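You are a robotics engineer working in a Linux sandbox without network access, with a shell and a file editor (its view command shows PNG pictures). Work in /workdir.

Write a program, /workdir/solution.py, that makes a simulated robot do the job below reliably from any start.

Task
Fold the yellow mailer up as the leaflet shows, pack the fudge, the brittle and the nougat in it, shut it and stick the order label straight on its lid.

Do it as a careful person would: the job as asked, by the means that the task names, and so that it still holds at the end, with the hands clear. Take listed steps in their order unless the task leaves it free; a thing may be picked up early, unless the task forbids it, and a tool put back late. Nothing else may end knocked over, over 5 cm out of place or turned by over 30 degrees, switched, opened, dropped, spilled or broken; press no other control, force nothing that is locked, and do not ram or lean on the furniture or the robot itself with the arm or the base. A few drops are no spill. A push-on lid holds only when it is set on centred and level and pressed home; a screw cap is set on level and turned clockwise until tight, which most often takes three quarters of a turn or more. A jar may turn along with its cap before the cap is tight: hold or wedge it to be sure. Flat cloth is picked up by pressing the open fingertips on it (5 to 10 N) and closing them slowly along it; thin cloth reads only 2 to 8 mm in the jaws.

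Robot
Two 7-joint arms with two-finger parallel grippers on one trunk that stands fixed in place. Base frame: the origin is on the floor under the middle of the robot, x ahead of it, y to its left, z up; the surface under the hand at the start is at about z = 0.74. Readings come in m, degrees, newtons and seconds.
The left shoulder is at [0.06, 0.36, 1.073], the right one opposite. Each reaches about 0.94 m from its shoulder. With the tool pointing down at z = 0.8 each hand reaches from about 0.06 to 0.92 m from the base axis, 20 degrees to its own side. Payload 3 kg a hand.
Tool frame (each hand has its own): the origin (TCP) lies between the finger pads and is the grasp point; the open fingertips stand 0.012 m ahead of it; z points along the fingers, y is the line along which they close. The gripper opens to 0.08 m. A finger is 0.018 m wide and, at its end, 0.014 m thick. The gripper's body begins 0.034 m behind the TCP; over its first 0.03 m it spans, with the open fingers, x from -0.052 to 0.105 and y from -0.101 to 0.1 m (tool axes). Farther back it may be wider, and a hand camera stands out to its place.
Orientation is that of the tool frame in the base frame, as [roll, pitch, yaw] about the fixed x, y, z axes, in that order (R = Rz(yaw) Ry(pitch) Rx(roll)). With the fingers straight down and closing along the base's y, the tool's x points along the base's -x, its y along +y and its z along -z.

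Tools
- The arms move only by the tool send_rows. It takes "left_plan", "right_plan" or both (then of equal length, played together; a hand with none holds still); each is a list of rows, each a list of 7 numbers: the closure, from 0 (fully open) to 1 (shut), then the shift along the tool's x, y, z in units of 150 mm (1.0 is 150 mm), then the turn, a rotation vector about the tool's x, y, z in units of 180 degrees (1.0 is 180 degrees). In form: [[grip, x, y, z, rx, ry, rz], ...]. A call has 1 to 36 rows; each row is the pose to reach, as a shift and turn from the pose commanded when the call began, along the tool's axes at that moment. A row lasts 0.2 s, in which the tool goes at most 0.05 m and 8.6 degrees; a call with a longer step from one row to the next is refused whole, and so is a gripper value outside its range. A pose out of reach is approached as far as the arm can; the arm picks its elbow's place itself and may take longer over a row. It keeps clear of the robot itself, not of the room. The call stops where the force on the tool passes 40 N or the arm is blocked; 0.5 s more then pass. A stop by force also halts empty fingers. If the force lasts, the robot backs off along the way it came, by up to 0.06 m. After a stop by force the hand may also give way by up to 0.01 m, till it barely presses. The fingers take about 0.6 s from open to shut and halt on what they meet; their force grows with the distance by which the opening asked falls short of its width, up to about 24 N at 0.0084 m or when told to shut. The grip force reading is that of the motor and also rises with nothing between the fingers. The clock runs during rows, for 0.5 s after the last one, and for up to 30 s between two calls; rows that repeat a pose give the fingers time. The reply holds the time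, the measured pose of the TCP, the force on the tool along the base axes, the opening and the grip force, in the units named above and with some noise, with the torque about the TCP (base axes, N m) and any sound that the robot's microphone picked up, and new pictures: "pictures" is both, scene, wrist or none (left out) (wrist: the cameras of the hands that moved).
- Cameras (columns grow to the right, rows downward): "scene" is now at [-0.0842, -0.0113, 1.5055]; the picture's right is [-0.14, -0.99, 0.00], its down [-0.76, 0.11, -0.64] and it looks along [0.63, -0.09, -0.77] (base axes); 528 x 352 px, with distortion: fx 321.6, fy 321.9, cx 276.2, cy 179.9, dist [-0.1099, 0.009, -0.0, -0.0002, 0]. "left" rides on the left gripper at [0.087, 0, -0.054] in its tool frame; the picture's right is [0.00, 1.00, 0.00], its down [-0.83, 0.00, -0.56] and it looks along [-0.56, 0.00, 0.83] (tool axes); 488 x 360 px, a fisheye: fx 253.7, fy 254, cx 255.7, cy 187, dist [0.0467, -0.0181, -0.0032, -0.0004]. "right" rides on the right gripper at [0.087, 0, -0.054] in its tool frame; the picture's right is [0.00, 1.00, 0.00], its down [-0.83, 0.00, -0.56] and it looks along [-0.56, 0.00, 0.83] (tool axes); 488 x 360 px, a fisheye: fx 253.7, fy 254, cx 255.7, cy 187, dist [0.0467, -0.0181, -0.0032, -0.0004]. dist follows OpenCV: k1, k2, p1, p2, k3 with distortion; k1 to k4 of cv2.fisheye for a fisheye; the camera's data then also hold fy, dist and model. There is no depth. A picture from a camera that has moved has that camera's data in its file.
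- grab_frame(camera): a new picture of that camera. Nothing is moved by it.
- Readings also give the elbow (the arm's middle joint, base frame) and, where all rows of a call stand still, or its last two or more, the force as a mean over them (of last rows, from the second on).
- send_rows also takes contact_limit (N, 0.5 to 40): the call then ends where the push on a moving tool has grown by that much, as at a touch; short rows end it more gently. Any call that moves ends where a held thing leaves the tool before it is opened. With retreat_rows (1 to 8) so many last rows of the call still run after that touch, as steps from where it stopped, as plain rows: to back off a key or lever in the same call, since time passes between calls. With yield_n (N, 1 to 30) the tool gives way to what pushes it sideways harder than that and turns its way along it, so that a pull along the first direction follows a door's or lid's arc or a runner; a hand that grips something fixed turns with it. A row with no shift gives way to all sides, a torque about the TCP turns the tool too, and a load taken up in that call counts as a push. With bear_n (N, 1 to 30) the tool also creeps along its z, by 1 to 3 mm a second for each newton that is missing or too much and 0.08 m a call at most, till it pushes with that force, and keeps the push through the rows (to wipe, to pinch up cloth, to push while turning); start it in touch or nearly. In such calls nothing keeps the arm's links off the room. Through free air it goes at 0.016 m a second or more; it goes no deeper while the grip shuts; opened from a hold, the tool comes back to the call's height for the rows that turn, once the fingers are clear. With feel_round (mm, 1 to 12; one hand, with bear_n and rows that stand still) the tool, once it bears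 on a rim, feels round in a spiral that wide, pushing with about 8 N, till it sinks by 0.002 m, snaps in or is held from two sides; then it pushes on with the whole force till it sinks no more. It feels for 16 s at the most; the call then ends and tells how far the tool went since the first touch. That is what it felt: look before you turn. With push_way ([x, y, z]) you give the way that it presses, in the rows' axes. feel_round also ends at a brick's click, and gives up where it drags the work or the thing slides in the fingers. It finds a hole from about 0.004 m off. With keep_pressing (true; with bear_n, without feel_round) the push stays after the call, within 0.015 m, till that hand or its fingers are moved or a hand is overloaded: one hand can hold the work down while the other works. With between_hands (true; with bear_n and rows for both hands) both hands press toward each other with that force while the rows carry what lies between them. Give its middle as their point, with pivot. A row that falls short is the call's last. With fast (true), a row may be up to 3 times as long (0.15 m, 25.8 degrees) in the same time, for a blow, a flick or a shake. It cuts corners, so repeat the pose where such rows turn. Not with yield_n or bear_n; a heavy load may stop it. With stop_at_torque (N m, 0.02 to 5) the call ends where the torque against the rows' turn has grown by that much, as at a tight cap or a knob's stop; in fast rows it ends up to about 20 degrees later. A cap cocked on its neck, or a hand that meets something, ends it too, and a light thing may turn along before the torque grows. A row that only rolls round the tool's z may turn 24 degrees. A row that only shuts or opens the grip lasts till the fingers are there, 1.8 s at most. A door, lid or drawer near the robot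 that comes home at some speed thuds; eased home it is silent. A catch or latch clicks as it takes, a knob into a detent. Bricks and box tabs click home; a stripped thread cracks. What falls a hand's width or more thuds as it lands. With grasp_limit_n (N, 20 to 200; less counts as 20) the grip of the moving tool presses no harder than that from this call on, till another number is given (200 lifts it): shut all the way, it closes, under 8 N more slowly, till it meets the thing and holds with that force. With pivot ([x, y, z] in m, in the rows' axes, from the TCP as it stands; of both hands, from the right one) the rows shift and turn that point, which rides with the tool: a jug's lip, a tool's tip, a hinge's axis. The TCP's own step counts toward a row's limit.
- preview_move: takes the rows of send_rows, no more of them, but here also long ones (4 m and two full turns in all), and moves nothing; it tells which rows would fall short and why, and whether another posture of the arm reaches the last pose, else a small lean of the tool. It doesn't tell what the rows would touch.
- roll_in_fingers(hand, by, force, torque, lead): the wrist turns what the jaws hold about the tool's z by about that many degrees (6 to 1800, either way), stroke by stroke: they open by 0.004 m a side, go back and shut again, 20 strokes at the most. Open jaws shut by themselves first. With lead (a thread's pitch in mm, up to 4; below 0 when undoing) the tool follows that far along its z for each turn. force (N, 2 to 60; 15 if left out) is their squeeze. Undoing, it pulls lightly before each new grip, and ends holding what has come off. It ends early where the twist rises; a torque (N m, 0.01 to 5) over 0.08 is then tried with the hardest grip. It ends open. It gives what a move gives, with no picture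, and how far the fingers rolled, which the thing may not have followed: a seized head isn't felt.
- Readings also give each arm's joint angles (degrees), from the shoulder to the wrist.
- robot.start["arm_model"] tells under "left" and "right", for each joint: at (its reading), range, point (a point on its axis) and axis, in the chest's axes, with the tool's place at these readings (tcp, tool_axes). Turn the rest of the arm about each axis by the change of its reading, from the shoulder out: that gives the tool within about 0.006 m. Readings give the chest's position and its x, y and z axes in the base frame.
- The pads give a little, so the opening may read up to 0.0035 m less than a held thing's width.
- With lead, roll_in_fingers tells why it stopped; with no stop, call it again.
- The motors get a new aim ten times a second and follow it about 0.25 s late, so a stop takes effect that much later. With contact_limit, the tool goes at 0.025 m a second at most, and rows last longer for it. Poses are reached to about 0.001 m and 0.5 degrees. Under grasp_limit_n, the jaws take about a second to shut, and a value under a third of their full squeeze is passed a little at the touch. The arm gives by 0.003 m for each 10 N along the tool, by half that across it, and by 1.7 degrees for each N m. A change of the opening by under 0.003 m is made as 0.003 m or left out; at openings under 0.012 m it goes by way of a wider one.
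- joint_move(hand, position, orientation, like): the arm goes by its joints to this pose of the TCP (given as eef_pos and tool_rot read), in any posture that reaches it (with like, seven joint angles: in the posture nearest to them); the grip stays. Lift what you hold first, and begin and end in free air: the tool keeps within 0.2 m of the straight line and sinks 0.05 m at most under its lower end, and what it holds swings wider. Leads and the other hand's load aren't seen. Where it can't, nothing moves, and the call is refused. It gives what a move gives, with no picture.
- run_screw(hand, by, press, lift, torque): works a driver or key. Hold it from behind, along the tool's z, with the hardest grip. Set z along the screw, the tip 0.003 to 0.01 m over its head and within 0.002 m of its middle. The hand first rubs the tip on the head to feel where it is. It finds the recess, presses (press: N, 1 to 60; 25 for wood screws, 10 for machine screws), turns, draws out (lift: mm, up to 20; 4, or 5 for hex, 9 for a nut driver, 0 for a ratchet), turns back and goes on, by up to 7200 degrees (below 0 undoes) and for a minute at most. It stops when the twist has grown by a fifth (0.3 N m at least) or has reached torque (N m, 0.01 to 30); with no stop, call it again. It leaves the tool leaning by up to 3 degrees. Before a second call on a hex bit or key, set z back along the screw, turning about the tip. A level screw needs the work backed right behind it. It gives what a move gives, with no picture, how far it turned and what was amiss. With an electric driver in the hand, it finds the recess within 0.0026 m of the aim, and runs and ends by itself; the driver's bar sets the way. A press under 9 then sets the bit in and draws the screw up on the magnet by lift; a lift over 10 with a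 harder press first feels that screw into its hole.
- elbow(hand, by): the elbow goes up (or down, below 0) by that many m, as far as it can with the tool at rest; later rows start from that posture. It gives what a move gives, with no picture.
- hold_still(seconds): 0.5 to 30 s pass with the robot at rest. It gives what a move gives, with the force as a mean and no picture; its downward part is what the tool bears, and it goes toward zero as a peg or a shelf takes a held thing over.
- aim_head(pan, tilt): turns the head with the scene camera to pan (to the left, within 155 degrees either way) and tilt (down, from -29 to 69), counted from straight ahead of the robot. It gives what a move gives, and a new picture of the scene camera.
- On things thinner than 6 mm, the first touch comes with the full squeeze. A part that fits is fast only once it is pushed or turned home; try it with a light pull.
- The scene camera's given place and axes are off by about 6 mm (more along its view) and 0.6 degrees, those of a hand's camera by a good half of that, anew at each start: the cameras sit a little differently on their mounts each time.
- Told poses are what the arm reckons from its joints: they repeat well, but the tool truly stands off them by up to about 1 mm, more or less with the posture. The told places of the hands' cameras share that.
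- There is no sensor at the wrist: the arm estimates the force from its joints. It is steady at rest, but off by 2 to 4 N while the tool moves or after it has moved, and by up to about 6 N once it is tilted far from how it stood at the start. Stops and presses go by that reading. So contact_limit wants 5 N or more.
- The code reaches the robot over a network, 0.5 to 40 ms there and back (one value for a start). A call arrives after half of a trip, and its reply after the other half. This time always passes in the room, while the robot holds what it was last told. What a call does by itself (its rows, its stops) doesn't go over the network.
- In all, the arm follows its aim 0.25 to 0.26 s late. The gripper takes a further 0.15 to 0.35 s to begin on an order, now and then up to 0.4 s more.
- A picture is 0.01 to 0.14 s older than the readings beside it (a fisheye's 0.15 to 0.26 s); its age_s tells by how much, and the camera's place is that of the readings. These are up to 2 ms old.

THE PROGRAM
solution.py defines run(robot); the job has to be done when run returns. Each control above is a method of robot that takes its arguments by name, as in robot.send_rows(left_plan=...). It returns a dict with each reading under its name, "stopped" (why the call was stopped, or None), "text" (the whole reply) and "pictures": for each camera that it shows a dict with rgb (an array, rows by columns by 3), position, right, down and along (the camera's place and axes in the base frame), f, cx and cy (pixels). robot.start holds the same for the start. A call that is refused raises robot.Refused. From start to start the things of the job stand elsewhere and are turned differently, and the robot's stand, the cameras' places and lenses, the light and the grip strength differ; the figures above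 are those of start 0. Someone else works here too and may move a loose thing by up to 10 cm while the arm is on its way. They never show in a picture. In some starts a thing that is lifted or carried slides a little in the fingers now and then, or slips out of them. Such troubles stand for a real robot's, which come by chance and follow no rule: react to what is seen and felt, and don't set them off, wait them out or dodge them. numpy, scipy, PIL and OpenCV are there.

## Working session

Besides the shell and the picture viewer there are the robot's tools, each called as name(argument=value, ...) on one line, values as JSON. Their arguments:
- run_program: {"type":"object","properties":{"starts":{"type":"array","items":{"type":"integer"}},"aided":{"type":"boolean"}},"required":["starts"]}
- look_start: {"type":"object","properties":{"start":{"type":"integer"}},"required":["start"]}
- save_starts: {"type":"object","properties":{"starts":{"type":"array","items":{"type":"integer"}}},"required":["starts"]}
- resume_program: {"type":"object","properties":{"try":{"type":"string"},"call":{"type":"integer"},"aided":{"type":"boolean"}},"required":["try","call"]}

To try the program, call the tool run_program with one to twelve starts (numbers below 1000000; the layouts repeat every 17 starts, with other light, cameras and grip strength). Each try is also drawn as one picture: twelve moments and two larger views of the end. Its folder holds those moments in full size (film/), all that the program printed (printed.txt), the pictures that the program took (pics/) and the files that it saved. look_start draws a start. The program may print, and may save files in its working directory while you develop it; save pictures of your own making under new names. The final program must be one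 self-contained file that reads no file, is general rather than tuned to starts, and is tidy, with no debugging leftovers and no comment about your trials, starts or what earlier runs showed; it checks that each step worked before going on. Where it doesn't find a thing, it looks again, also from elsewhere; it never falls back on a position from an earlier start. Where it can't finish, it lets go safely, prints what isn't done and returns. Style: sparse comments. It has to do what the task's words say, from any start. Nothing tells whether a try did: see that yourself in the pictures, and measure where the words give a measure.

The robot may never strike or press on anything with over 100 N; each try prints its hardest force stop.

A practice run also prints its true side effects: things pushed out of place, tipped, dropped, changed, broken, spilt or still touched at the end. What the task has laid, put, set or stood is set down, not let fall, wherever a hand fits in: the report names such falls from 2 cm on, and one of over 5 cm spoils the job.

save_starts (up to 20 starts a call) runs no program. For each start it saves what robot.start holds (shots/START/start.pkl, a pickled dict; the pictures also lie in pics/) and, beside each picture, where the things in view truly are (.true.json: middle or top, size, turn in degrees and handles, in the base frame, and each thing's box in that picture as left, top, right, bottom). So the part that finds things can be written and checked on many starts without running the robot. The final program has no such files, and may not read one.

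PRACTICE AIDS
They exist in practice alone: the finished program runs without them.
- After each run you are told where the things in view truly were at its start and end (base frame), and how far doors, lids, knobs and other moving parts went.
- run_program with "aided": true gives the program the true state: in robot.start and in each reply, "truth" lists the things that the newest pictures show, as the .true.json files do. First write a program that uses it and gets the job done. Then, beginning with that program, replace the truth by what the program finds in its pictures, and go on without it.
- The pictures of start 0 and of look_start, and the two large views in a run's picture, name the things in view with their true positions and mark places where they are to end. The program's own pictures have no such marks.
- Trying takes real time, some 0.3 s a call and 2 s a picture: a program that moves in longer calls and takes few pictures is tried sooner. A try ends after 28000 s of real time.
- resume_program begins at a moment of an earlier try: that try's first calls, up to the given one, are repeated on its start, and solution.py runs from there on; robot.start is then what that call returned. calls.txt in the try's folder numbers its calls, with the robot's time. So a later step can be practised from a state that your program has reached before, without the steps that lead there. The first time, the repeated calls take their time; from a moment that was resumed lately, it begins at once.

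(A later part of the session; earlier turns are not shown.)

```bash
cd /workdir; cat src/a_motion.py src/b_vision.py
```

```text
"""Folds the mailer, packs the three sweets, shuts it and labels it. Lengths in mm, angles in degrees."""
import re

import cv2
import numpy as np
from scipy import ndimage
from scipy.spatial.transform import Rotation

HANDS = ('left', 'right')
OTHER = {'left': 'right', 'right': 'left'}
HAND = {-1: 'left', 1: 'right'}
SIDE = {'left': -1, 'right': 1}
SHOULDER = {'left': np.array([60, 360, 1073]), 'right': np.array([60, -360, 1073])}
TABLE = 740
TIP = 12.2
FLIP = np.diag([1., -1., -1.])


class Failed(Exception):
    """The job can't go on."""


class Blocked(Exception):
    """A move was cut short."""


def sin(a):
    return np.sin(np.radians(a))


def cos(a):
    return np.cos(np.radians(a))


def wrap(a, span=360):
    return (a + span / 2) % span - span / 2


def heading(v):
    return np.degrees(np.arctan2(v[1], v[0]))


def turn(vector):
    return cv2.Rodrigues(np.radians(np.asarray(vector, float)))[0]


def spin(a):
    return turn((0, 0, a))


def tilt(lean):
    return turn((-lean[1], lean[0], 0))


def arc(a0, a1, by=8):
    return np.linspace(a0, a1, int(np.ceil(abs(a1 - a0) / by)) + 1)


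class Pose:
    """A TCP place, the hand camera's bearing, the way the hand leans, and the jaws' opening."""

    def __init__(self, p, az, lean=(0, 0), gap=None):
        self.p, self.az, self.lean, self.gap = np.array(p, float), az, np.array(lean, float), gap

    @property
    def R(self):
        return tilt(self.lean) @ spin(self.az) @ FLIP

    def but(self, shift=(0, 0, 0), **changes):
        return Pose(**{**vars(self), 'p': self.p + shift, **changes})


class Frame:
    """Level axes u, v, h with their origin on the table; with side = -1 the u axis is mirrored."""

    def __init__(self, origin, yaw, side=1):
        self.o, self.yaw, self.side = np.array(origin, float), wrap(yaw), side
        self.R = spin(yaw) * (side, 1, 1)

    def world(self, p):
        return self.o + np.asarray(p, float) @ self.R.T

    def local(self, p):
        return (np.asarray(p, float) - self.o) @ self.R

    def sub(self, u, v, yaw=0):
        return Frame(self.world((u, v, 0)), self.yaw + self.side * yaw, self.side)

    def half(self, side):
        return Frame(self.o, self.yaw, side)

    def pose(self, p, az, lean=(0, 0), gap=None, at=(0, 0)):
        """The pose that puts the point `at` of the fingertips' end plane on p."""
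        tcp = np.array(p, float) - tilt(lean) @ (at[0], at[1], -TIP)
        return Pose(self.world(tcp), self.yaw + (az if self.side > 0 else 180 - az), self.R[:2, :2] @ lean, gap)


ROOM = Frame((0, 0, TABLE), 0)


def wrist_turn(hand, p, az):
    """How far the last joint stands from the middle of its range."""
    out = p - SHOULDER[hand]
    return wrap(az - np.degrees(np.arctan2(out[..., 1], out[..., 0])) + 135 * SIDE[hand])


class Rehearsal:
    """Stands in for the arms and only notes the poses."""

    def __init__(self, aim=()):
        self.aim, self.steps = dict(aim), []

    def play(self, ways, **options):
        for i in range(max(map(len, ways.values()))):
            self.aim.update({hand: way[min(i, len(way) - 1)] for hand, way in ways.items()})
            self.steps.append(dict(self.aim))

    def go(self, hand, *way, **options):
        return self.play({hand: way}, **options)

    def wait(self, seconds):
        pass

    def holds(self, hand, low, high):
        pass


class Arms(Rehearsal):
    def __init__(self, robot):
        super().__init__()
        self.robot, self.reply, self.clicks = robot, robot.start, 0
        self.aim = {hand: self.measured(hand) for hand in HANDS}

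    def gap(self, hand):
        return 1000 * self.reply[hand + '_finger_gap']

    def measured(self, hand):
        R = Rotation.from_euler('xyz', self.reply[hand + '_tool_rot'], degrees=True).as_matrix()
        up = -R[:, 2]
        lean = up[:2] / max(np.hypot(*up[:2]), 1e-9) * np.degrees(np.arccos(min(1, up[2])))
        az = heading(tilt(lean).T @ R[:, 0])
        return Pose(1000 * np.array(self.reply[hand + '_eef_pos']), az, lean, self.gap(hand))

    def rows(self, hand, poses):
        p, R = self.aim[hand].p, self.aim[hand].R
        return [[float(np.clip(1 - q.gap / 80, 0, 1)), *map(float, (q.p - p) @ R / 150),
                 *map(float, Rotation.from_matrix(R.T @ q.R).as_rotvec() / np.pi)] for q in poses]

    def interpolate(self, ways, step, swing):
        last = {hand: self.aim[hand] for hand in ways}
        paths = {hand: [] for hand in ways}
        for i in range(max(map(len, ways.values()))):
            legs, n = {}, 1
            for hand, way in ways.items():
                a, b = last[hand], way[min(i, len(way) - 1)]
                b = b.but(gap=a.gap if b.gap is None else b.gap)
                swung = wrist_turn(hand, b.p, b.az) - wrist_turn(hand, a.p, a.az)
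                b.az = a.az + swung + wrap(b.az - a.az - swung)
                angle = abs(b.az - a.az) + np.linalg.norm(b.lean - a.lean)
                n = max(n, int(np.ceil(max(np.linalg.norm(b.p - a.p) / step, angle / swing) - 1e-6)))
                legs[hand], last[hand] = (a, b), b
            for hand, (a, b) in legs.items():
                paths[hand] += [Pose(a.p + t * (b.p - a.p), a.az + t * (b.az - a.az), a.lean + t * (b.lean - a.lean),
                                     a.gap + t * (b.gap - a.gap)) for t in np.arange(1, n + 1) / n]
        return paths

    def play(self, ways, step=45, swing=8.3, **options):
        """Moves each hand through its poses, in step with the other."""
        paths = self.interpolate(ways, step, swing)
        while len(next(iter(paths.values()))):
            turned = np.max([[abs(q.az - path[0].az) for q in path] for path in paths.values()], 0)
            size = int(np.argmax(np.r_[turned[:36] > 130, True]))
            self.reply = self.robot.send_rows(**{hand + '_plan': self.rows(hand, path[:size]) for hand, path in paths.items()}, **options)
            stopped, text = self.reply['stopped'] or '', self.reply['text']
            self.clicks += sum(line.count('click') for line in text.splitlines() if 'heard' in line)
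            if stopped and re.search(r'row \d+', stopped):
                size = min(size, int(re.search(r'row (\d+)', stopped)[1]))
            self.aim.update({hand: path[size - 1] for hand, path in paths.items()})
            off = max(np.linalg.norm(self.measured(hand).p - self.aim[hand].p) for hand in paths)
            if stopped or 'as far as the arm can' in text and off > 3:
                for hand in HANDS if stopped else paths:
                    self.aim[hand] = self.measured(hand).but(gap=self.aim[hand].gap)
                rep(self, 'STOP ' + stopped + ' off %.0f' % off)
                if off > 15 or stopped and 'left the tool' not in stopped:
                    raise Blocked(stopped or 'out of reach')
            paths = {hand: path[size:] for hand, path in paths.items()}

    def wait(self, seconds):
        self.reply = self.robot.hold_still(seconds=seconds)

    def holds(self, hand, low, high):
        if self.gap(hand) > high:
            self.wait(1)
        if not low <= self.gap(hand) <= high:
            raise Blocked('missed the grip')


def rectangle(u0, u1, v0, v1):
    return [(u0, v0), (u1, v0), (u1, v1), (u0, v1)]


def dieline():
    """Each panel of the flat mailer: the panel it hangs on, a point and the axis of its crease, its outline."""
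    ear = np.array([(95, 61), (145, 61), (149, 65), (149, 99), (124, 114), (95, 115.5)])
    wing = np.array([(87, 120), (100, 123), (112, 132), (125, 150), (135, 168), (135, 207), (87, 224)])
    corner = np.array([(81, 232.7), (81, 266), (79, 274), (73, 282), (62, 285.5)])
    notch = [(10 * cos(t), 10 * sin(t) - 117.3) for t in range(180, -1, -45)]
    panels = {'floor': (None, (0, 0), (1, 0), rectangle(-98.3, 98.3, -58.9, 58.9)),
              'front': ('floor', (0, -58.9), (-1, 0), [(-95, -58.9), (-95, -117.3), *notch, (95, -117.3), (95, -58.9)]),
              'back': ('floor', (0, 58.9), (1, 0), rectangle(-95, 95, 58.9, 118.4)),
              'lid': ('back', (0, 118.4), (1, 0), rectangle(-87, 87, 118.4, 232.7)),
              'flap': ('lid', (0, 232.7), (1, 0), [*corner, *corner[::-1] * (-1, 1)])}
    for side in (1, -1):
        for name, parent, u, shape in (
                ('front ear', 'front', 94.9, ear * (1, -1)), ('back ear', 'back', 94.9, ear), ('wing', 'lid', 87, wing),
                ('outer', 'floor', 98.3, rectangle(98.3, 157.4, -60, 60)),
                ('top', ('outer', side), 157.4, rectangle(157.4, 164.1, -56, 56)),
                ('inner', ('top', side), 164.1, [(164.1, -56), (222, -53), (222, 53), (164.1, 56)])):
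            panels[name, side] = parent, (side * u, 0), (0, -side), np.array(shape) * (side, 1)
    return panels


def rim(shape, step=6):
    """Points along an outline, and the outward normal at each."""
    a = np.c_[shape, np.zeros(len(shape))]
    b = np.roll(a, -1, 0)
    sense = np.sign(np.cross(a, b)[:, 2].sum())
    points, normals = [], []
    for p, q in zip(a, b):
        n = int(np.ceil(np.linalg.norm(q - p) / step))
        points += list(p + np.arange(n)[:, None] / n * (q - p))
        normals += [sense * np.cross(q - p, (0, 0, 1)) / np.linalg.norm(q - p)] * n
    return np.array(points), np.array(normals)


PANELS = dieline()
RIMS = {name: rim(panel[3]) for name, panel in PANELS.items()}
CARD = 2.8


class Mailer:
    """Where the mailer's floor lies and how far each crease is folded."""

    def __init__(self, frame, folds=None):
        self.frame, self.folds = frame, {**dict.fromkeys(list(PANELS)[1:], 0.), **(folds or {})}

    def but(self, frame=None, folds=None):
        return Mailer(frame or self.frame, {**self.folds, **(folds or {})})

    def faces(self):
        """Per panel its outline, the outward normals and the normal of its face, in the room."""
        placed, faces = {None: (self.frame.R, self.frame.world((0, 0, CARD / 2)))}, []
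        for name, (parent, point, axis, _) in PANELS.items():
            R, origin = placed[parent]
            fold, point = turn(self.folds.get(name, 0) * np.array([*axis, 0])), np.array([*point, 0])
            R, origin = placed[name] = R @ fold, origin + R @ (point - fold @ point)
            faces.append((RIMS[name][0] @ R.T + origin, RIMS[name][1] @ R.T, R[:, 2]))
        return faces


def sample(image, pixels, outside=0):
    x, y = (np.float32(pixels[..., i]).reshape(len(pixels), -1) for i in (0, 1))
    values = cv2.remap(image, x, y, cv2.INTER_LINEAR, borderValue=outside)
    return values.reshape(pixels.shape[:-1] + image.shape[2:])


def coolness(rgb):
    return (rgb[..., 2] - rgb[..., 0]) / (rgb.sum(2) + 30)


class View:
    """A picture, balanced on the table's blue. `mount` is its camera's shift, turn and edge bias against what is told."""

    def __init__(self, picture, mount):
        self.picture, self.mount = picture, mount
        self.place = 1000 * np.array(picture['position'])
        self.axes = np.array([picture[k] for k in ('right', 'down', 'along')]).T
        rgb = np.float32(picture['rgb'])
        cool = coolness(cv2.blur(rgb, (5, 5)))
        table = cool >= 0.7 * np.percentile(np.r_[cool[cool > 0.03], 0.1], 70)
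        self.rgb = rgb * np.float32((100, 126, 160) / np.median(rgb[table], 0)) if table.mean() > 0.03 else rgb
        soft = cv2.GaussianBlur(self.rgb, (0, 0), 0.6)
        self.hue, self.saturation, self.value = cv2.cvtColor(soft / 160, cv2.COLOR_RGB2HSV).transpose(2, 0, 1)
        self.blue = np.float32((coolness(soft) > 0.075) & (abs(self.hue - 215) < 30))
        self.yellow = np.float32((abs(self.hue - 48) < 12) & (self.saturation > 0.5) & (self.value > 0.15))
        self.yellowness = self.rgb[..., :2].min(2) - self.rgb[..., 2]

    def project(self, points):
        d = ((points - self.place) @ self.axes - self.mount[:3]) @ turn(self.mount[3:6])
        c, k = self.picture, self.picture['dist']
        radius = np.hypot(d[..., 0], d[..., 1]) + 1e-9
        t = np.minimum(np.arctan2(radius, d[..., 2]), 1.3 if c['model'] == 'fisheye' else 1.0)
        if c['model'] == 'fisheye':
            xy = d[..., :2] * (t * np.polyval([*k[3::-1], 1], t * t) / radius)[..., None]
        else:
            xy = d[..., :2] * (np.tan(t) / radius)[..., None]
            r2 = (xy * xy).sum(-1, keepdims=True)
            skew = np.array([k[3], k[2]])
            xy = xy * (np.polyval([k[4], k[1], k[0], 1], r2) + 2 * xy @ skew[:, None]) + r2 * skew
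        return xy * (c['f'], c['fy']) + (c['cx'], c['cy'])

    def plan(self, image, frame, u, v, h):
        """The image as a map of the level plane at height h, with rows along u and columns along v."""
        return sample(image, self.project(frame.world(np.stack(np.broadcast_arrays(u[:, None], v, h), -1))))

    def lit(self, faces, thickness):
        return np.vstack([p + np.sign((self.place - p[0]) @ face) * face * thickness / 2 for p, _, face in faces])

    def mask(self, faces):
        mask = np.zeros(self.blue.shape, np.uint8)
        ends = np.cumsum([len(face[0]) for face in faces])
        for outline in np.split(np.int32(self.project(self.lit(faces, CARD)) * 8), ends[:-1]):
            cv2.fillPoly(mask, [outline], 1, shift=3)
        return mask

    def match(self, faces):
        return float(((self.yellow - self.blue) * self.mask(faces)).sum())

    def edges(self, faces, thickness, reach, shade, inside, outside):
        """Which outline points show as an edge within reach pixels, where, the normals there, and how many should."""
        points, normals = self.lit(faces, thickness), np.vstack([face[1] for face in faces])
        planes = np.vstack([np.cross(n, face) for _, n, face in faces])
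        at = self.project(points)
        along = self.project(points + planes) - at
        across = along[:, ::-1] * (1, -1) / (np.linalg.norm(along, axis=1, keepdims=True) + 1e-9)
        across *= np.sign(((self.project(points + normals) - at) * across).sum(1, keepdims=True))
        bare = sample(np.float32(self.mask(faces)), at[:, None] + across[:, None] * [[2.5], [5]], 1).max(1) < 0.5
        steps = np.arange(-reach - 5, reach + 5.1, 0.5)
        lines = at[:, None] + across[:, None] * steps[:, None]
        profile, ins, outs = (sample(image, lines) for image in (shade, inside, outside))
        drop = profile[:, 8:-12] - profile[:, 12:-8]
        good = drop * (ins[:, 6:-14] > 0.5) * (np.maximum(outs[:, 15:-5], outs[:, 20:]) > 0.5)
        good *= 1 - 0.4 * abs(steps[10:-10]) / reach
        best = good.argmax(1)
        k = np.flatnonzero(bare & (good.max(1) > 12) & (best > 0) & (best < drop.shape[1] - 1))
        a, b, c = (drop[k, best[k] + i] for i in (-1, 0, 1))
        shift = steps[10 + best[k]] + np.clip(0.25 * (c - a) / np.maximum(2 * b - a - c, 1e-3), -0.5, 0.5)
        due = bare & (sample(np.maximum(inside, outside), lines[:, [len(steps) // 2 - 6, len(steps) // 2 + 6]]).min(1) > 0.5)
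        return k, at[k] + across[k] * shift[:, None], across[k], due


def fit(views, faces, start, spread, thickness, images, reaches=(10, 6, 4, 3, 3)):
    """Fits the outline faces(x) to the edges in the views. Returns x, its errors and the share of edges that agree."""
    x = np.array(start, float)
    for reach in reaches:
        now = faces(x)
        found = [view.edges(now, thickness, reach, *images(view)) for view in views]

        def misses(y):
            shape = faces(y)
            return [((view.project(view.lit(shape, thickness)[k]) - at) * across).sum(1) + view.mount[6]
                    for view, (k, at, across, _) in zip(views, found)]
        miss = np.concatenate(misses(x))
        J = np.array([(np.concatenate(misses(x + d)) - miss) / 0.01 for d in 0.01 * np.eye(len(x))]).T
        step, prior = np.zeros(len(x)), 1 / np.square(spread)
        for scale in np.geomspace(reach, reach / 5, 6):
            weights = 0.5 / (1 + np.square((miss + J @ step) / scale))
            H = J.T * weights @ J + np.diag(prior)
            step = -np.linalg.solve(H, J.T @ (weights * miss) + prior * (x - start))
        x += step
    near = sum((due[k] & (abs(m) < 1.5)).sum() for m, (k, _, _, due) in zip(misses(x), found))
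    return x, np.sqrt(np.diag(np.linalg.inv(H))), near / max(sum(f[3].sum() for f in found), 40)


def card_images(view):
    return view.yellowness, view.yellow, view.blue


def slide(views, box, reach, swing):
    """The nearby place at which the mailer covers the most yellow and the least table."""
    for step, by in ((15, 6), (5, 2), (2, 1)):
        faces = box.faces()
        points = np.vstack([np.vstack([0.9 * p[::3] + 0.1 * p.mean(0), 0.5 * (p[::8] + p.mean(0))]) for p, _, _ in faces])
        middle = points.mean(0) * (1, 1, 0)
        line = np.arange(-(reach // step), reach // step + 1) * step
        shifts = np.array([(x, y, 0) for x in line for y in line])
        angles = np.arange(-(swing // by), swing // by + 1) * by
        scores = np.array([sum(sample(view.yellow - view.blue, view.project(
            (points - middle) @ spin(a).T + middle + shifts[:, None])).sum(1) for view in views) for a in angles])
        i, j = np.unravel_index(np.argmax(scores - 0.01 * (abs(angles)[:, None] + abs(shifts).sum(1))), scores.shape)
        box = box.but(Frame(spin(angles[i]) @ (box.frame.o - middle) + middle + shifts[j], box.frame.yaw + angles[i]))
        reach, swing = step, by
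    return box


def refine(views, box, loose):
    """The mailer fitted to the views with the creases in `loose` free, and the share of its edges that agree."""
    def shaped(x):
        return box.but(Frame((*x[:2], TABLE), x[2]), dict(zip(loose, x[3:])))
    start = [*box.frame.o[:2], box.frame.yaw, *(box.folds[name] for name in loose)]
    x, _, share = fit(views, lambda x: shaped(x).faces(), start, [20, 20, 10, *loose.values()], CARD, card_images)
    return shaped(x), share


def calibrate(views, box):
    """Fits the flat mailer and all the cameras' mounts together."""
    mounts = list({id(view.mount): view.mount for view in views}.values())
    spread = [(4, 4, 4, 0.5, 0.5, 0.5, 0.3)] * len(mounts)

    def faces(x):
        for mount, values in zip(mounts, x[3:].reshape(-1, 7)):
            mount[:] = values
        return Mailer(Frame((*x[:2], TABLE), x[2])).faces()
    start = np.r_[box.frame.o[:2], box.frame.yaw, np.zeros(7 * len(mounts))]
    x, _, share = fit(views, faces, start, np.r_[30, 30, 10, np.ravel(spread)], CARD, card_images, (16, 10, 6, 4, 3, 3))
    return Mailer(Frame((*x[:2], TABLE), x[2])), share


def find_blank(view):
    x, y = np.arange(100, 1000, 5.), np.arange(-700, 700, 5.)
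    blobs, count = ndimage.label(ndimage.binary_opening(view.plan(view.yellow, ROOM, x, y, CARD) > 0.5, iterations=2))
    sizes = np.bincount(blobs.ravel(), minlength=2)[1:] * 25
    if sizes.max() < 40000:
        return None
    i, j = np.mean(np.nonzero(blobs == sizes.argmax() + 1), 1)
    return slide([view], Mailer(Frame((x[0] + 5 * i, y[0] + 5 * j - 50, TABLE), 0)), 45, 180)


def track(views, box, guesses):
    """Follows the mailer from its last known state, with a wider search if it is not found close by."""
    loose = {**dict.fromkeys(box.folds, 2), **{name: 15 for guess in guesses for name in guess[0]}}
    best = box, -1

    def choose(box):
        for guess in guesses:
            box = max((box.but(folds=folds) for folds in guess), key=lambda b: sum(view.match(b.faces()) for view in views))
        return box
    box = choose(box)
    for reach, swing in ((0, 0), (30, 6), (135, 42)):
        found = refine(views, choose(slide(views, box, reach, swing)) if reach else box, loose)
        best = max(best, found, key=lambda pair: pair[1])
        if best[1] > 0.8:
            break
    return best
```

```bash
cd /workdir; cat src/b_things.py src/c_fold.py
```

```text
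SWEETS = {'fudge': (350, 21, 74), 'brittle': (25, 11, 70), 'nougat': (130, 45, 66)}
LABEL = rim(rectangle(-28, 28, -40, 40), 3)
FEEDER = 75


def spots(frame, u, v):
    return frame.world(np.stack(np.broadcast_arrays(u[:, None], v, 0), -1))


def best_match(layers, masks, allowed, near, u, v, size, angles):
    """Turns and shifts a template over the layers; masks(u, v) gives its regions and their weights for each layer."""
    line = np.arange(-(size // (u[1] - u[0])), size // (u[1] - u[0]) + 1) * (u[1] - u[0])
    grid = np.stack(np.meshgrid(line, line, indexing='ij'), -1)
    best = 0, None
    for yaw in angles:
        kernels = [sum(w * m / m.sum() for w, m in regions) for regions in masks(*(grid @ spin(yaw)[:2, :2]).transpose(2, 0, 1))]
        score = allowed * sum(cv2.filter2D(np.float32(layer), -1, kernel) for layer, kernel in zip(layers, kernels))
        i, j = np.unravel_index(score.argmax(), score.shape)
        if score[i, j] > best[0]:
            best = score[i, j], near.sub(u[i], v[j], yaw)
    return best


def find_sweet(view, name, where, near=ROOM, reach=None):
    """A frame on the middle of the sweet with u along it, or None. `where` tells at which points it may lie."""
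    u, v = (np.arange(-reach, reach, 1.5),) * 2 if reach else (np.arange(150, 1000, 3.), np.arange(-750, 850, 3.))
    colours = {k: (abs(wrap(view.hue - hue)) < width) * np.clip(5 * view.saturation - 1, 0, 1)
               for k, (hue, width, _) in SWEETS.items()}
    thing = (1 - view.blue) * (1 - view.yellow)
    layers = [view.plan(np.float32(image), near, u, v, 10) for image in (thing, 2 * colours[name] - sum(colours.values()))]
    length = SWEETS[name][2] / 2

    def masks(u, v):
        body, wide = (abs(u) < length + 2) & (abs(v) < 22), (abs(u) < length + 12) & (abs(v) < 32)
        return [(1, body), (-0.9, wide & ~body)], [(1, body & ((abs(u) > length - 8) | (abs(v) > 12))), (-0.7, wide & ~body)]
    coloured = ndimage.uniform_filter(layers[1], int(76 / (u[1] - u[0]))) > 0.03
    score, found = best_match(layers, masks, coloured & where(spots(near, u, v)), near, u, v, 60, range(0, 180, 3 if reach else 10))
    return found if score > 0.75 else None


def paper_images(view):
    paper = np.float32((view.saturation < 0.33) & (view.value > 0.4)) * (1 - view.blue)
    return view.rgb.min(2), paper, 1 - paper


def fit_label(view, frame, h):
    """The label's frame, with v away from its barcode, and the share of its edges that agree."""
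    def face(x):
        placed = Frame((*x[:2], TABLE), x[2])
        return [(placed.world(LABEL[0] + (0, 0, h)), LABEL[1] @ placed.R.T, np.array([0, 0, 1.]))]
    x, _, share = fit([view], face, [*frame.o[:2], frame.yaw], [20, 20, 15], 0, paper_images, (20, 12, 6, 4, 3))
    return Frame((*x[:2], TABLE), x[2]), share


def find_label(view, where):
    """The label's frame on its feeder, or None."""
    x, y = np.arange(150, 1000, 4.), np.arange(-850, 750, 4.)
    dark = np.float32(view.value < 0.55)
    layers = [view.plan(image, ROOM, x, y, FEEDER) for image in (paper_images(view)[1] * (1 - dark), dark, view.blue)]

    def masks(u, v):
        paper, case = (abs(u) < 28) & (abs(v) < 40), (abs(u) < 60) & (abs(v - 43) < 59)
        around = (abs(u) < 80) & (abs(v - 33) < 90) & ~paper & ~case
        return [(1, paper)], [(1, case & ~paper), (-0.2, around)], [(0.4, around)]
    score, found = best_match(layers, masks, where(spots(ROOM, x, y)), ROOM, x, y, 132, range(0, 360, 5))
    return found if score > 1.5 else None


def largest(mask, least=0):
    blobs, _ = ndimage.label(mask)
    sizes = np.bincount(blobs.ravel(), minlength=2)[1:]
    return np.isin(blobs, 1 + np.flatnonzero(sizes >= max(least * sizes.max(), 1) if least else sizes == max(sizes.max(), 1)))


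def hull(mask):
    filled = np.zeros(mask.shape, np.uint8)
    return cv2.fillConvexPoly(filled, cv2.convexHull(cv2.findNonZero(np.uint8(mask))), 1) > 0 if mask.any() else mask


class Table:
    """Maps of how far each place is from the table's edge, the leaflet and the feeder."""
    x, y = np.arange(0, 1200, 5.), np.arange(-900, 900, 5.)

    def __init__(self, view, blank):
        dark = view.value < 0.55
        blue, other = (view.plan(np.float32(image), ROOM, self.x, self.y, 0) > 0.5
                       for image in (view.blue, (1 - view.blue) * (1 - view.mask(blank.faces())) * ~dark))
        top = hull(largest(ndimage.binary_opening(blue, iterations=2), 0.15))
        leaflet = ndimage.binary_opening(ndimage.binary_fill_holes(other & top), np.ones((13, 13)))
        leaflet = ndimage.binary_dilation(largest(leaflet), iterations=5, mask=other & top)
        self.maps = {'edge': self.distance(~top) - 12, 'leaflet': self.distance(hull(leaflet))}

    @staticmethod
    def distance(taken):
        if not taken.any():
            return np.full(taken.shape, 999, np.float32)
        return np.float32(5 * (ndimage.distance_transform_edt(~taken) - ndimage.distance_transform_edt(taken)))

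    def add_feeder(self, label):
        u, v, _ = label.local(spots(ROOM, self.x, self.y)).transpose(2, 0, 1)
        self.maps['feeder'] = self.distance((abs(u) < 62) & (abs(v - 43) < 61) | (abs(u) < 30) & (abs(v) < 42))

    def room(self, kind, points):
        i, j = (np.clip(np.int32((points[..., n] - axis[0]) / 5 + 0.5), 0, len(axis) - 1) for n, axis in enumerate((self.x, self.y)))
        return self.maps[kind][i, j]

    def open(self, points):
        return (self.room('edge', points) > 0) & (self.room('leaflet', points) > 0)


def corner(H, v, h, yaw=20):
    """An upright hand, camera outward and turned by yaw, whose leading fingertip corner is at (0, v, h)."""
    return H.pose((0, v, h), yaw - 90, (0, 0), 0, at=(0, 8.75 * cos(yaw) + 13.3 * abs(sin(yaw))))


def behind(H, length, t, lean=15, bite=12, push=1):
    """The hand whose fingertips reach `bite` past the edge of a panel that stands at the angle t on the crease H."""
    v, h = -(length - push) * cos(t) - 1.4 * sin(t), length * sin(t) + 1.4 - 1.4 * cos(t)
    pitch = min(np.interp(t, (85, 130), (lean, 24)), 15 + 0.45 * max(h - bite * (sin(t) if t > 90 else 1), 0))
    along = max(t, 90 - pitch)
    bite = min(bite, (h - 1.5 - 17.5 * sin(pitch)) / sin(along))
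    return H.pose((0, v + bite * cos(along), h - bite * sin(along)), -90, (0, -pitch), 40, at=(0, 8.75))


def press_on(a, hand, pose, depth):
    a.go(hand, pose.but((0, 0, 80)), pose.but((0, 0, 7)))
    a.go(hand, pose.but((0, 0, -depth)), step=2.2)


def crack(a, hand, H, length, holder, top, by, preload):
    """Lifts a flat panel by friction on its edge, far enough for the crease to take a set."""
    other, H2 = OTHER[hand], H.sub(0, 2)
    a.play({hand: [corner(H, -length - 7, h) for h in (80, 7)], other: [holder(H2).but((0, 0, h)) for h in (80, 7)]})
    a.go(hand, corner(H, -length - 7, -0.4), corner(H, -length + 2, -0.4), step=2.5)
    a.go(other, holder(H2).but((0, 0, -7)), step=2.2); rep(a, 'hold')

    def on(t, r):
        return corner(H2, -r * cos(t), r * sin(t) - 0.4)
    a.go(hand, on(0, length - preload), step=2); rep(a, 'pre')
    a.go(hand, *[on(t, length - np.interp(t, (0, 20), (preload, 3))) for t in arc(0, top, by)[1:]]); rep(a, 'top')
    a.wait(1)
    a.go(hand, on(top * 0.9, length - 2), on(top * 0.8, length + 2), *[on(t, length + 14) for t in arc(top * 0.7, top * 0.4)], step=15)


def front_holder(H):
    return H.pose((0, 96, CARD), 90, (0, 18), 70, at=(0, 8.75))


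def back_holder(H):
    return H.pose((0, 76, CARD), 90, (0, -4), 70, at=(0, -8.75))


def crack_front(a, B, hand):
    crack(a, hand, B.sub(-25, -58.9), 58.4, front_holder, 45, 2.5, 3)


def crack_back(a, B, hand):
    crack(a, hand, B.sub(0, 58.9, 180), 226.6, back_holder, 36, 1.3, 2)


def reach_under(a, hand, holder, way):
    """Holds the floor down, unless the other hand does so already, and brings the hand to the lifted edge."""
    other = OTHER[hand]
    if other not in a.aim or np.linalg.norm(a.aim[other].p - holder.p) > 25:
        a.play({hand: [way[0].but((0, 0, 80))], other: [holder.but((0, 0, 80))]})
        press_on(a, other, holder, 7)
    a.go(hand, way[0].but((0, 0, 5)), step=15)
    a.go(hand, way[0], step=2.5)
    a.go(hand, *way[1:], step=6)


def raise_front(a, B, hand, start=16):
    H, length = B.sub(-25, -58.9), 58.4
    start = np.clip(start, 16, 100)
    reach_under(a, hand, front_holder(H), [behind(H, length + 13, start), behind(H, length, start)]); rep(a, 'in')
    a.go(hand, *[behind(H, length, t) for t in arc(start, 135, 5)[1:]]); rep(a, 'f135')
    a.go(hand, *[behind(H, length, t, bite=14).but((0, 0, -np.interp(t, (134, 153), (0, 7)))) for t in arc(136, 154, 2)], step=2)
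    a.wait(8); rep(a, 'held')
    a.go(hand, *[behind(H, length + 3, t) for t in arc(145, 75)], behind(H, length + 50, 65))
    a.go(OTHER[hand], front_holder(H).but((0, 0, 110)))


def under_lid(B, t, push=2):
    return behind(B.sub(0, 58.9, 180), 226.6, t, lean=35, bite=22, push=push)


def raise_back(a, B, hand, start=4):
    """Raises back wall and lid by the flap's edge as far as the holding hand allows."""
    start = np.clip(start, 4, 60)
    reach_under(a, hand, back_holder(B.sub(0, 58.9, 180)), [under_lid(B, start, -10), under_lid(B, start)]); rep(a, 'in')
    a.go(hand, *[under_lid(B, t) for t in np.r_[arc(4, 30, 2), arc(33, 60, 3), arc(64, 84, 4)] if t > start]); rep(a, 'b84')
    a.wait(2)
    a.go(hand, *[under_lid(B, t, -2) for t in arc(76, 26, 6)]); rep(a, 'rest')


def fold_back(a, B, hand):
    """With the other hand on a side wall, folds the back wall well past upright."""
    H, other, side = B.sub(0, 58.9, 180), OTHER[hand], SIDE[hand]
    holder = H.pose((side * 190, 59, CARD), 90 - 90 * side, (side * 15, 0), 70, at=(side * 8.75, 0))

    def low(t):
        return behind(H, 226.6, t, lean=24, bite=176, push=2).but((0, 0, -np.interp(t, (134, 147), (0, 6.5))))
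    a.play({hand: [under_lid(B, 26, -2)], other: [back_holder(H).but((0, 0, 90))]})
    press_on(a, other, holder, 5); rep(a, 'side')
    a.go(hand, *[under_lid(B, t) for t in arc(26, 125, 5)[1:]])
    a.go(hand, behind(H, 226.6, 125, lean=24, bite=22, push=2), low(125), step=15); rep(a, 'slid')
    a.go(hand, *map(low, arc(125, 149, 2)), step=2.5); rep(a, 'over')
    for t in arc(153, 164, 4):
        a.wait(4)
        a.go(hand, low(t), step=1.5)
    a.wait(6); rep(a, 'held')
    away = low(115).but(H.R @ (0, -80, 10))
    a.go(hand, *map(low, arc(164, 118, 5)), away, step=8)
    a.play({hand: [away.but(H.R @ (0, -20, 130))], other: [holder.but((0, 0, 100))]})


def clamp(B, side, h=32, gap=0, back=0):
    """The pinch on the front wall, near its end."""
    return B.half(side).pose((74, -58.9 - back, h), 0, (8, 0), gap)


def pinch_front(a, B, hand, side, press=3):
    a.go(hand, clamp(B, side, 100, 40, 4), clamp(B, side, 32, 40, 4))
    a.go(hand, clamp(B, side, 32, 14), *[clamp(B, side)] * 3)
    a.holds(hand, 1.2, 5)
    if press:
        a.go(hand, clamp(B, side, 32 - press), step=2)


def release(a, hand):
    eased = a.aim[hand].but((0, 0, 3))
    a.go(hand, eased, *[eased.but(gap=36)] * 3, eased.but((*eased.lean, 66), gap=36))


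BACK_EAR = np.array([(-55, 44, 30, 15, 32, -3, 78), (-25, 46, 30, 15, 32, -3, 78), (0, 48, 32, 13, 30, 0, 78),
                     (30, 48, 30, -5, 28, 0, 72), (60, 46, 35, -45, 24, -13, 56), (100, 36, 38, -75, 14, -15, 40),
                     (135, 36, 38, -84, 8, -12, 28)]).T


def ear_pose(S, k, t, r, h, az, lean, gap):
    """One fingertip behind an ear (k = 1 front, -1 back) that stands at the angle t, at r from its crease."""
    along, push = np.array([cos(t), k * sin(t)]), np.array([-sin(t), k * cos(t)])
    x, y = np.array([cos(az), sin(az)]), np.array([-sin(az), cos(az)])
    p = np.array([94.9, -k * 58.9]) + r * along - (8.75 * abs(push @ x) + 6.65 * abs(push @ y) + 1.4) * push
    return S.pose((*(p - 8 * sin(np.array(lean))), h), az, lean, gap, at=y * (gap / 2 + 6.65))


def back_ear(a, B, side):
    S, hand = B.half(side), HAND[side]

    def at(t):
        r, h, az, out, fore, gap = (np.interp(t, BACK_EAR[0], column) for column in BACK_EAR[1:])
        return ear_pose(S, -1, t, r, h, az, (out, fore), gap)
    a.go(hand, at(-55).but(S.R @ (50, 0, 70)), at(-55).but(S.R @ (30, 0, 10)), *map(at, arc(-55, 135))); rep(a, 'be135')
    a.wait(3)
    a.go(hand, *map(at, arc(125, 70, 12)), at(70).but(S.R @ (10, -10, 50)))


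def front_ear(a, B, side):
    def at(t):
        return ear_pose(B.half(side), 1, t, 30, 37, 0, (0, 0), 76)
    a.go(HAND[side], at(-50).but((0, 0, 50)), *map(at, arc(-50, 145, 10))); rep(a, 'fe145')
    a.wait(3)
    a.go(HAND[side], *map(at, arc(130, 60, 12)), at(60).but((0, 0, 60)))


def strip_pose(S, t, push=2):
    """Shut fingers that carry the edge of the straight side strip at the angle t."""
    lean, az, bite = np.interp(t, (10, 30, 60, 95), (20, 25, 20, 5)), np.interp(t, (35, 75), (0, -90)), np.interp(t, (10, 35), (14, 17))
    edge = (98.3, 1.4) + (123.7 - push) * np.array([cos(t), sin(t)]) + 1.4 * np.array([sin(t), -cos(t)])
    along = max(t, 90 - lean)
    u, h = edge - bite * np.array([cos(along), sin(along)])
    return S.pose((u, np.interp(t, (45, 92), (-5, -22)), h), az, (lean, 0), 0, at=(-8.75 * abs(cos(az)) - 13.3 * abs(sin(az)), 0))


def astride(S, u, h, gap, roll=0):
    return S.pose((u, -22, h), -90, (roll, -8), gap)


def raise_side(a, B, side):
    """The holding hand tips the blank so that the other gets under the side strip, stands it up and turns it over."""
    S, hand, other = B.half(side), HAND[side], HAND[-side]
    held = a.aim[other]
    tipped = held.but(S.R @ (-7.2, 0, 7.9), lean=S.R[:2, :2] @ (-17, 0))

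    def over(k, gap=56):
        u, h = (98.3, 1.4) + sum(r * np.array([cos(t), sin(t)]) for r, t in ((59.1, 91), (6.7, 91 + k / 2), (46, 91 + k), (1.4, 1 + k)))
        return S.pose((u, -22, h), -90, (0, 0), gap, at=(-13.3 - 28, 0))
    outside = strip_pose(S, 10, -20)
    a.go(hand, outside.but((0, 0, 80)))
    a.go(other, tipped, step=3, swing=3); rep(a, 'rolled')
    a.go(hand, outside.but((0, 0, 8)))
    a.go(hand, outside, step=2.5)
    a.go(hand, strip_pose(S, 10), step=6); rep(a, 'under')
    a.go(other, held.but((0, 0, 4)), step=3, swing=2)
    a.go(other, held, step=1.5); rep(a, 'lowered')
    a.go(hand, *[strip_pose(S, t) for t in np.r_[arc(13, 45, 3), arc(50, 92, 5)]]); rep(a, 's92')
    a.go(hand, *[over(35, gap) for gap in (0, 14, 28, 42, 56, 56, 56)]); rep(a, 'open')
    a.go(hand, *map(over, arc(35, 80, 6)[1:]), astride(S, 86, 53, 56), step=8); rep(a, 'flat')
    a.go(hand, *[astride(S, 81, 52, 44)] * 2, step=5); rep(a, 'astride')


def latch(a, B, side):
    """Takes the inner wall down, squeezes it to the outer one and presses its tabs into the slots."""
    S, hand = B.half(side), HAND[side]
    a.go(hand, astride(S, 82, 22, 42, -7), step=6); rep(a, 'down')
    a.go(hand, *[astride(S, 100.5 - gap / 2, 22, gap, -7) for gap in (35, 28, 21, 14, 14, 14, 14)]); rep(a, 'near')
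    a.go(hand, astride(S, 94, 20, 14, -3), astride(S, 94, 12, 14, -3), step=2); rep(a, 'palm')
    a.go(hand, *[astride(S, 95, 12, 0, -3)] * 5); rep(a, 'shut')
    a.go(hand, astride(S, 95, 9, 0, -3), step=2); rep(a, 'pressed')
    a.go(hand, *[astride(S, 95, 12, 20)] * 5); rep(a, 'opened')
    a.go(hand, astride(S, 95, 8, 20), step=2); rep(a, 'home')
    a.go(hand, astride(S, 95, 22, 20), astride(S, 93, 90, 30))


def first_side(a, B, side):
    """While the first wall latches, the holding hand props the back wall upright by the far wing."""
    other = HAND[-side]

    def prop(v, out=0):
        return B.half(-side).pose((122 + out, v, 130), 0, (30, 0), 0, at=(0, -13.3))
    raise_side(a, B, side)
    release(a, other)
    a.go(other, prop(-40, 70), prop(115, 70), prop(115))
    a.go(other, prop(40), prop(40), step=8); rep(a, 'poked')
    latch(a, B, side)
    a.go(other, prop(80), prop(80, 70), prop(-40, 70))


def second_side(a, B, side):
    raise_side(a, B, side)
    latch(a, B, side)
```

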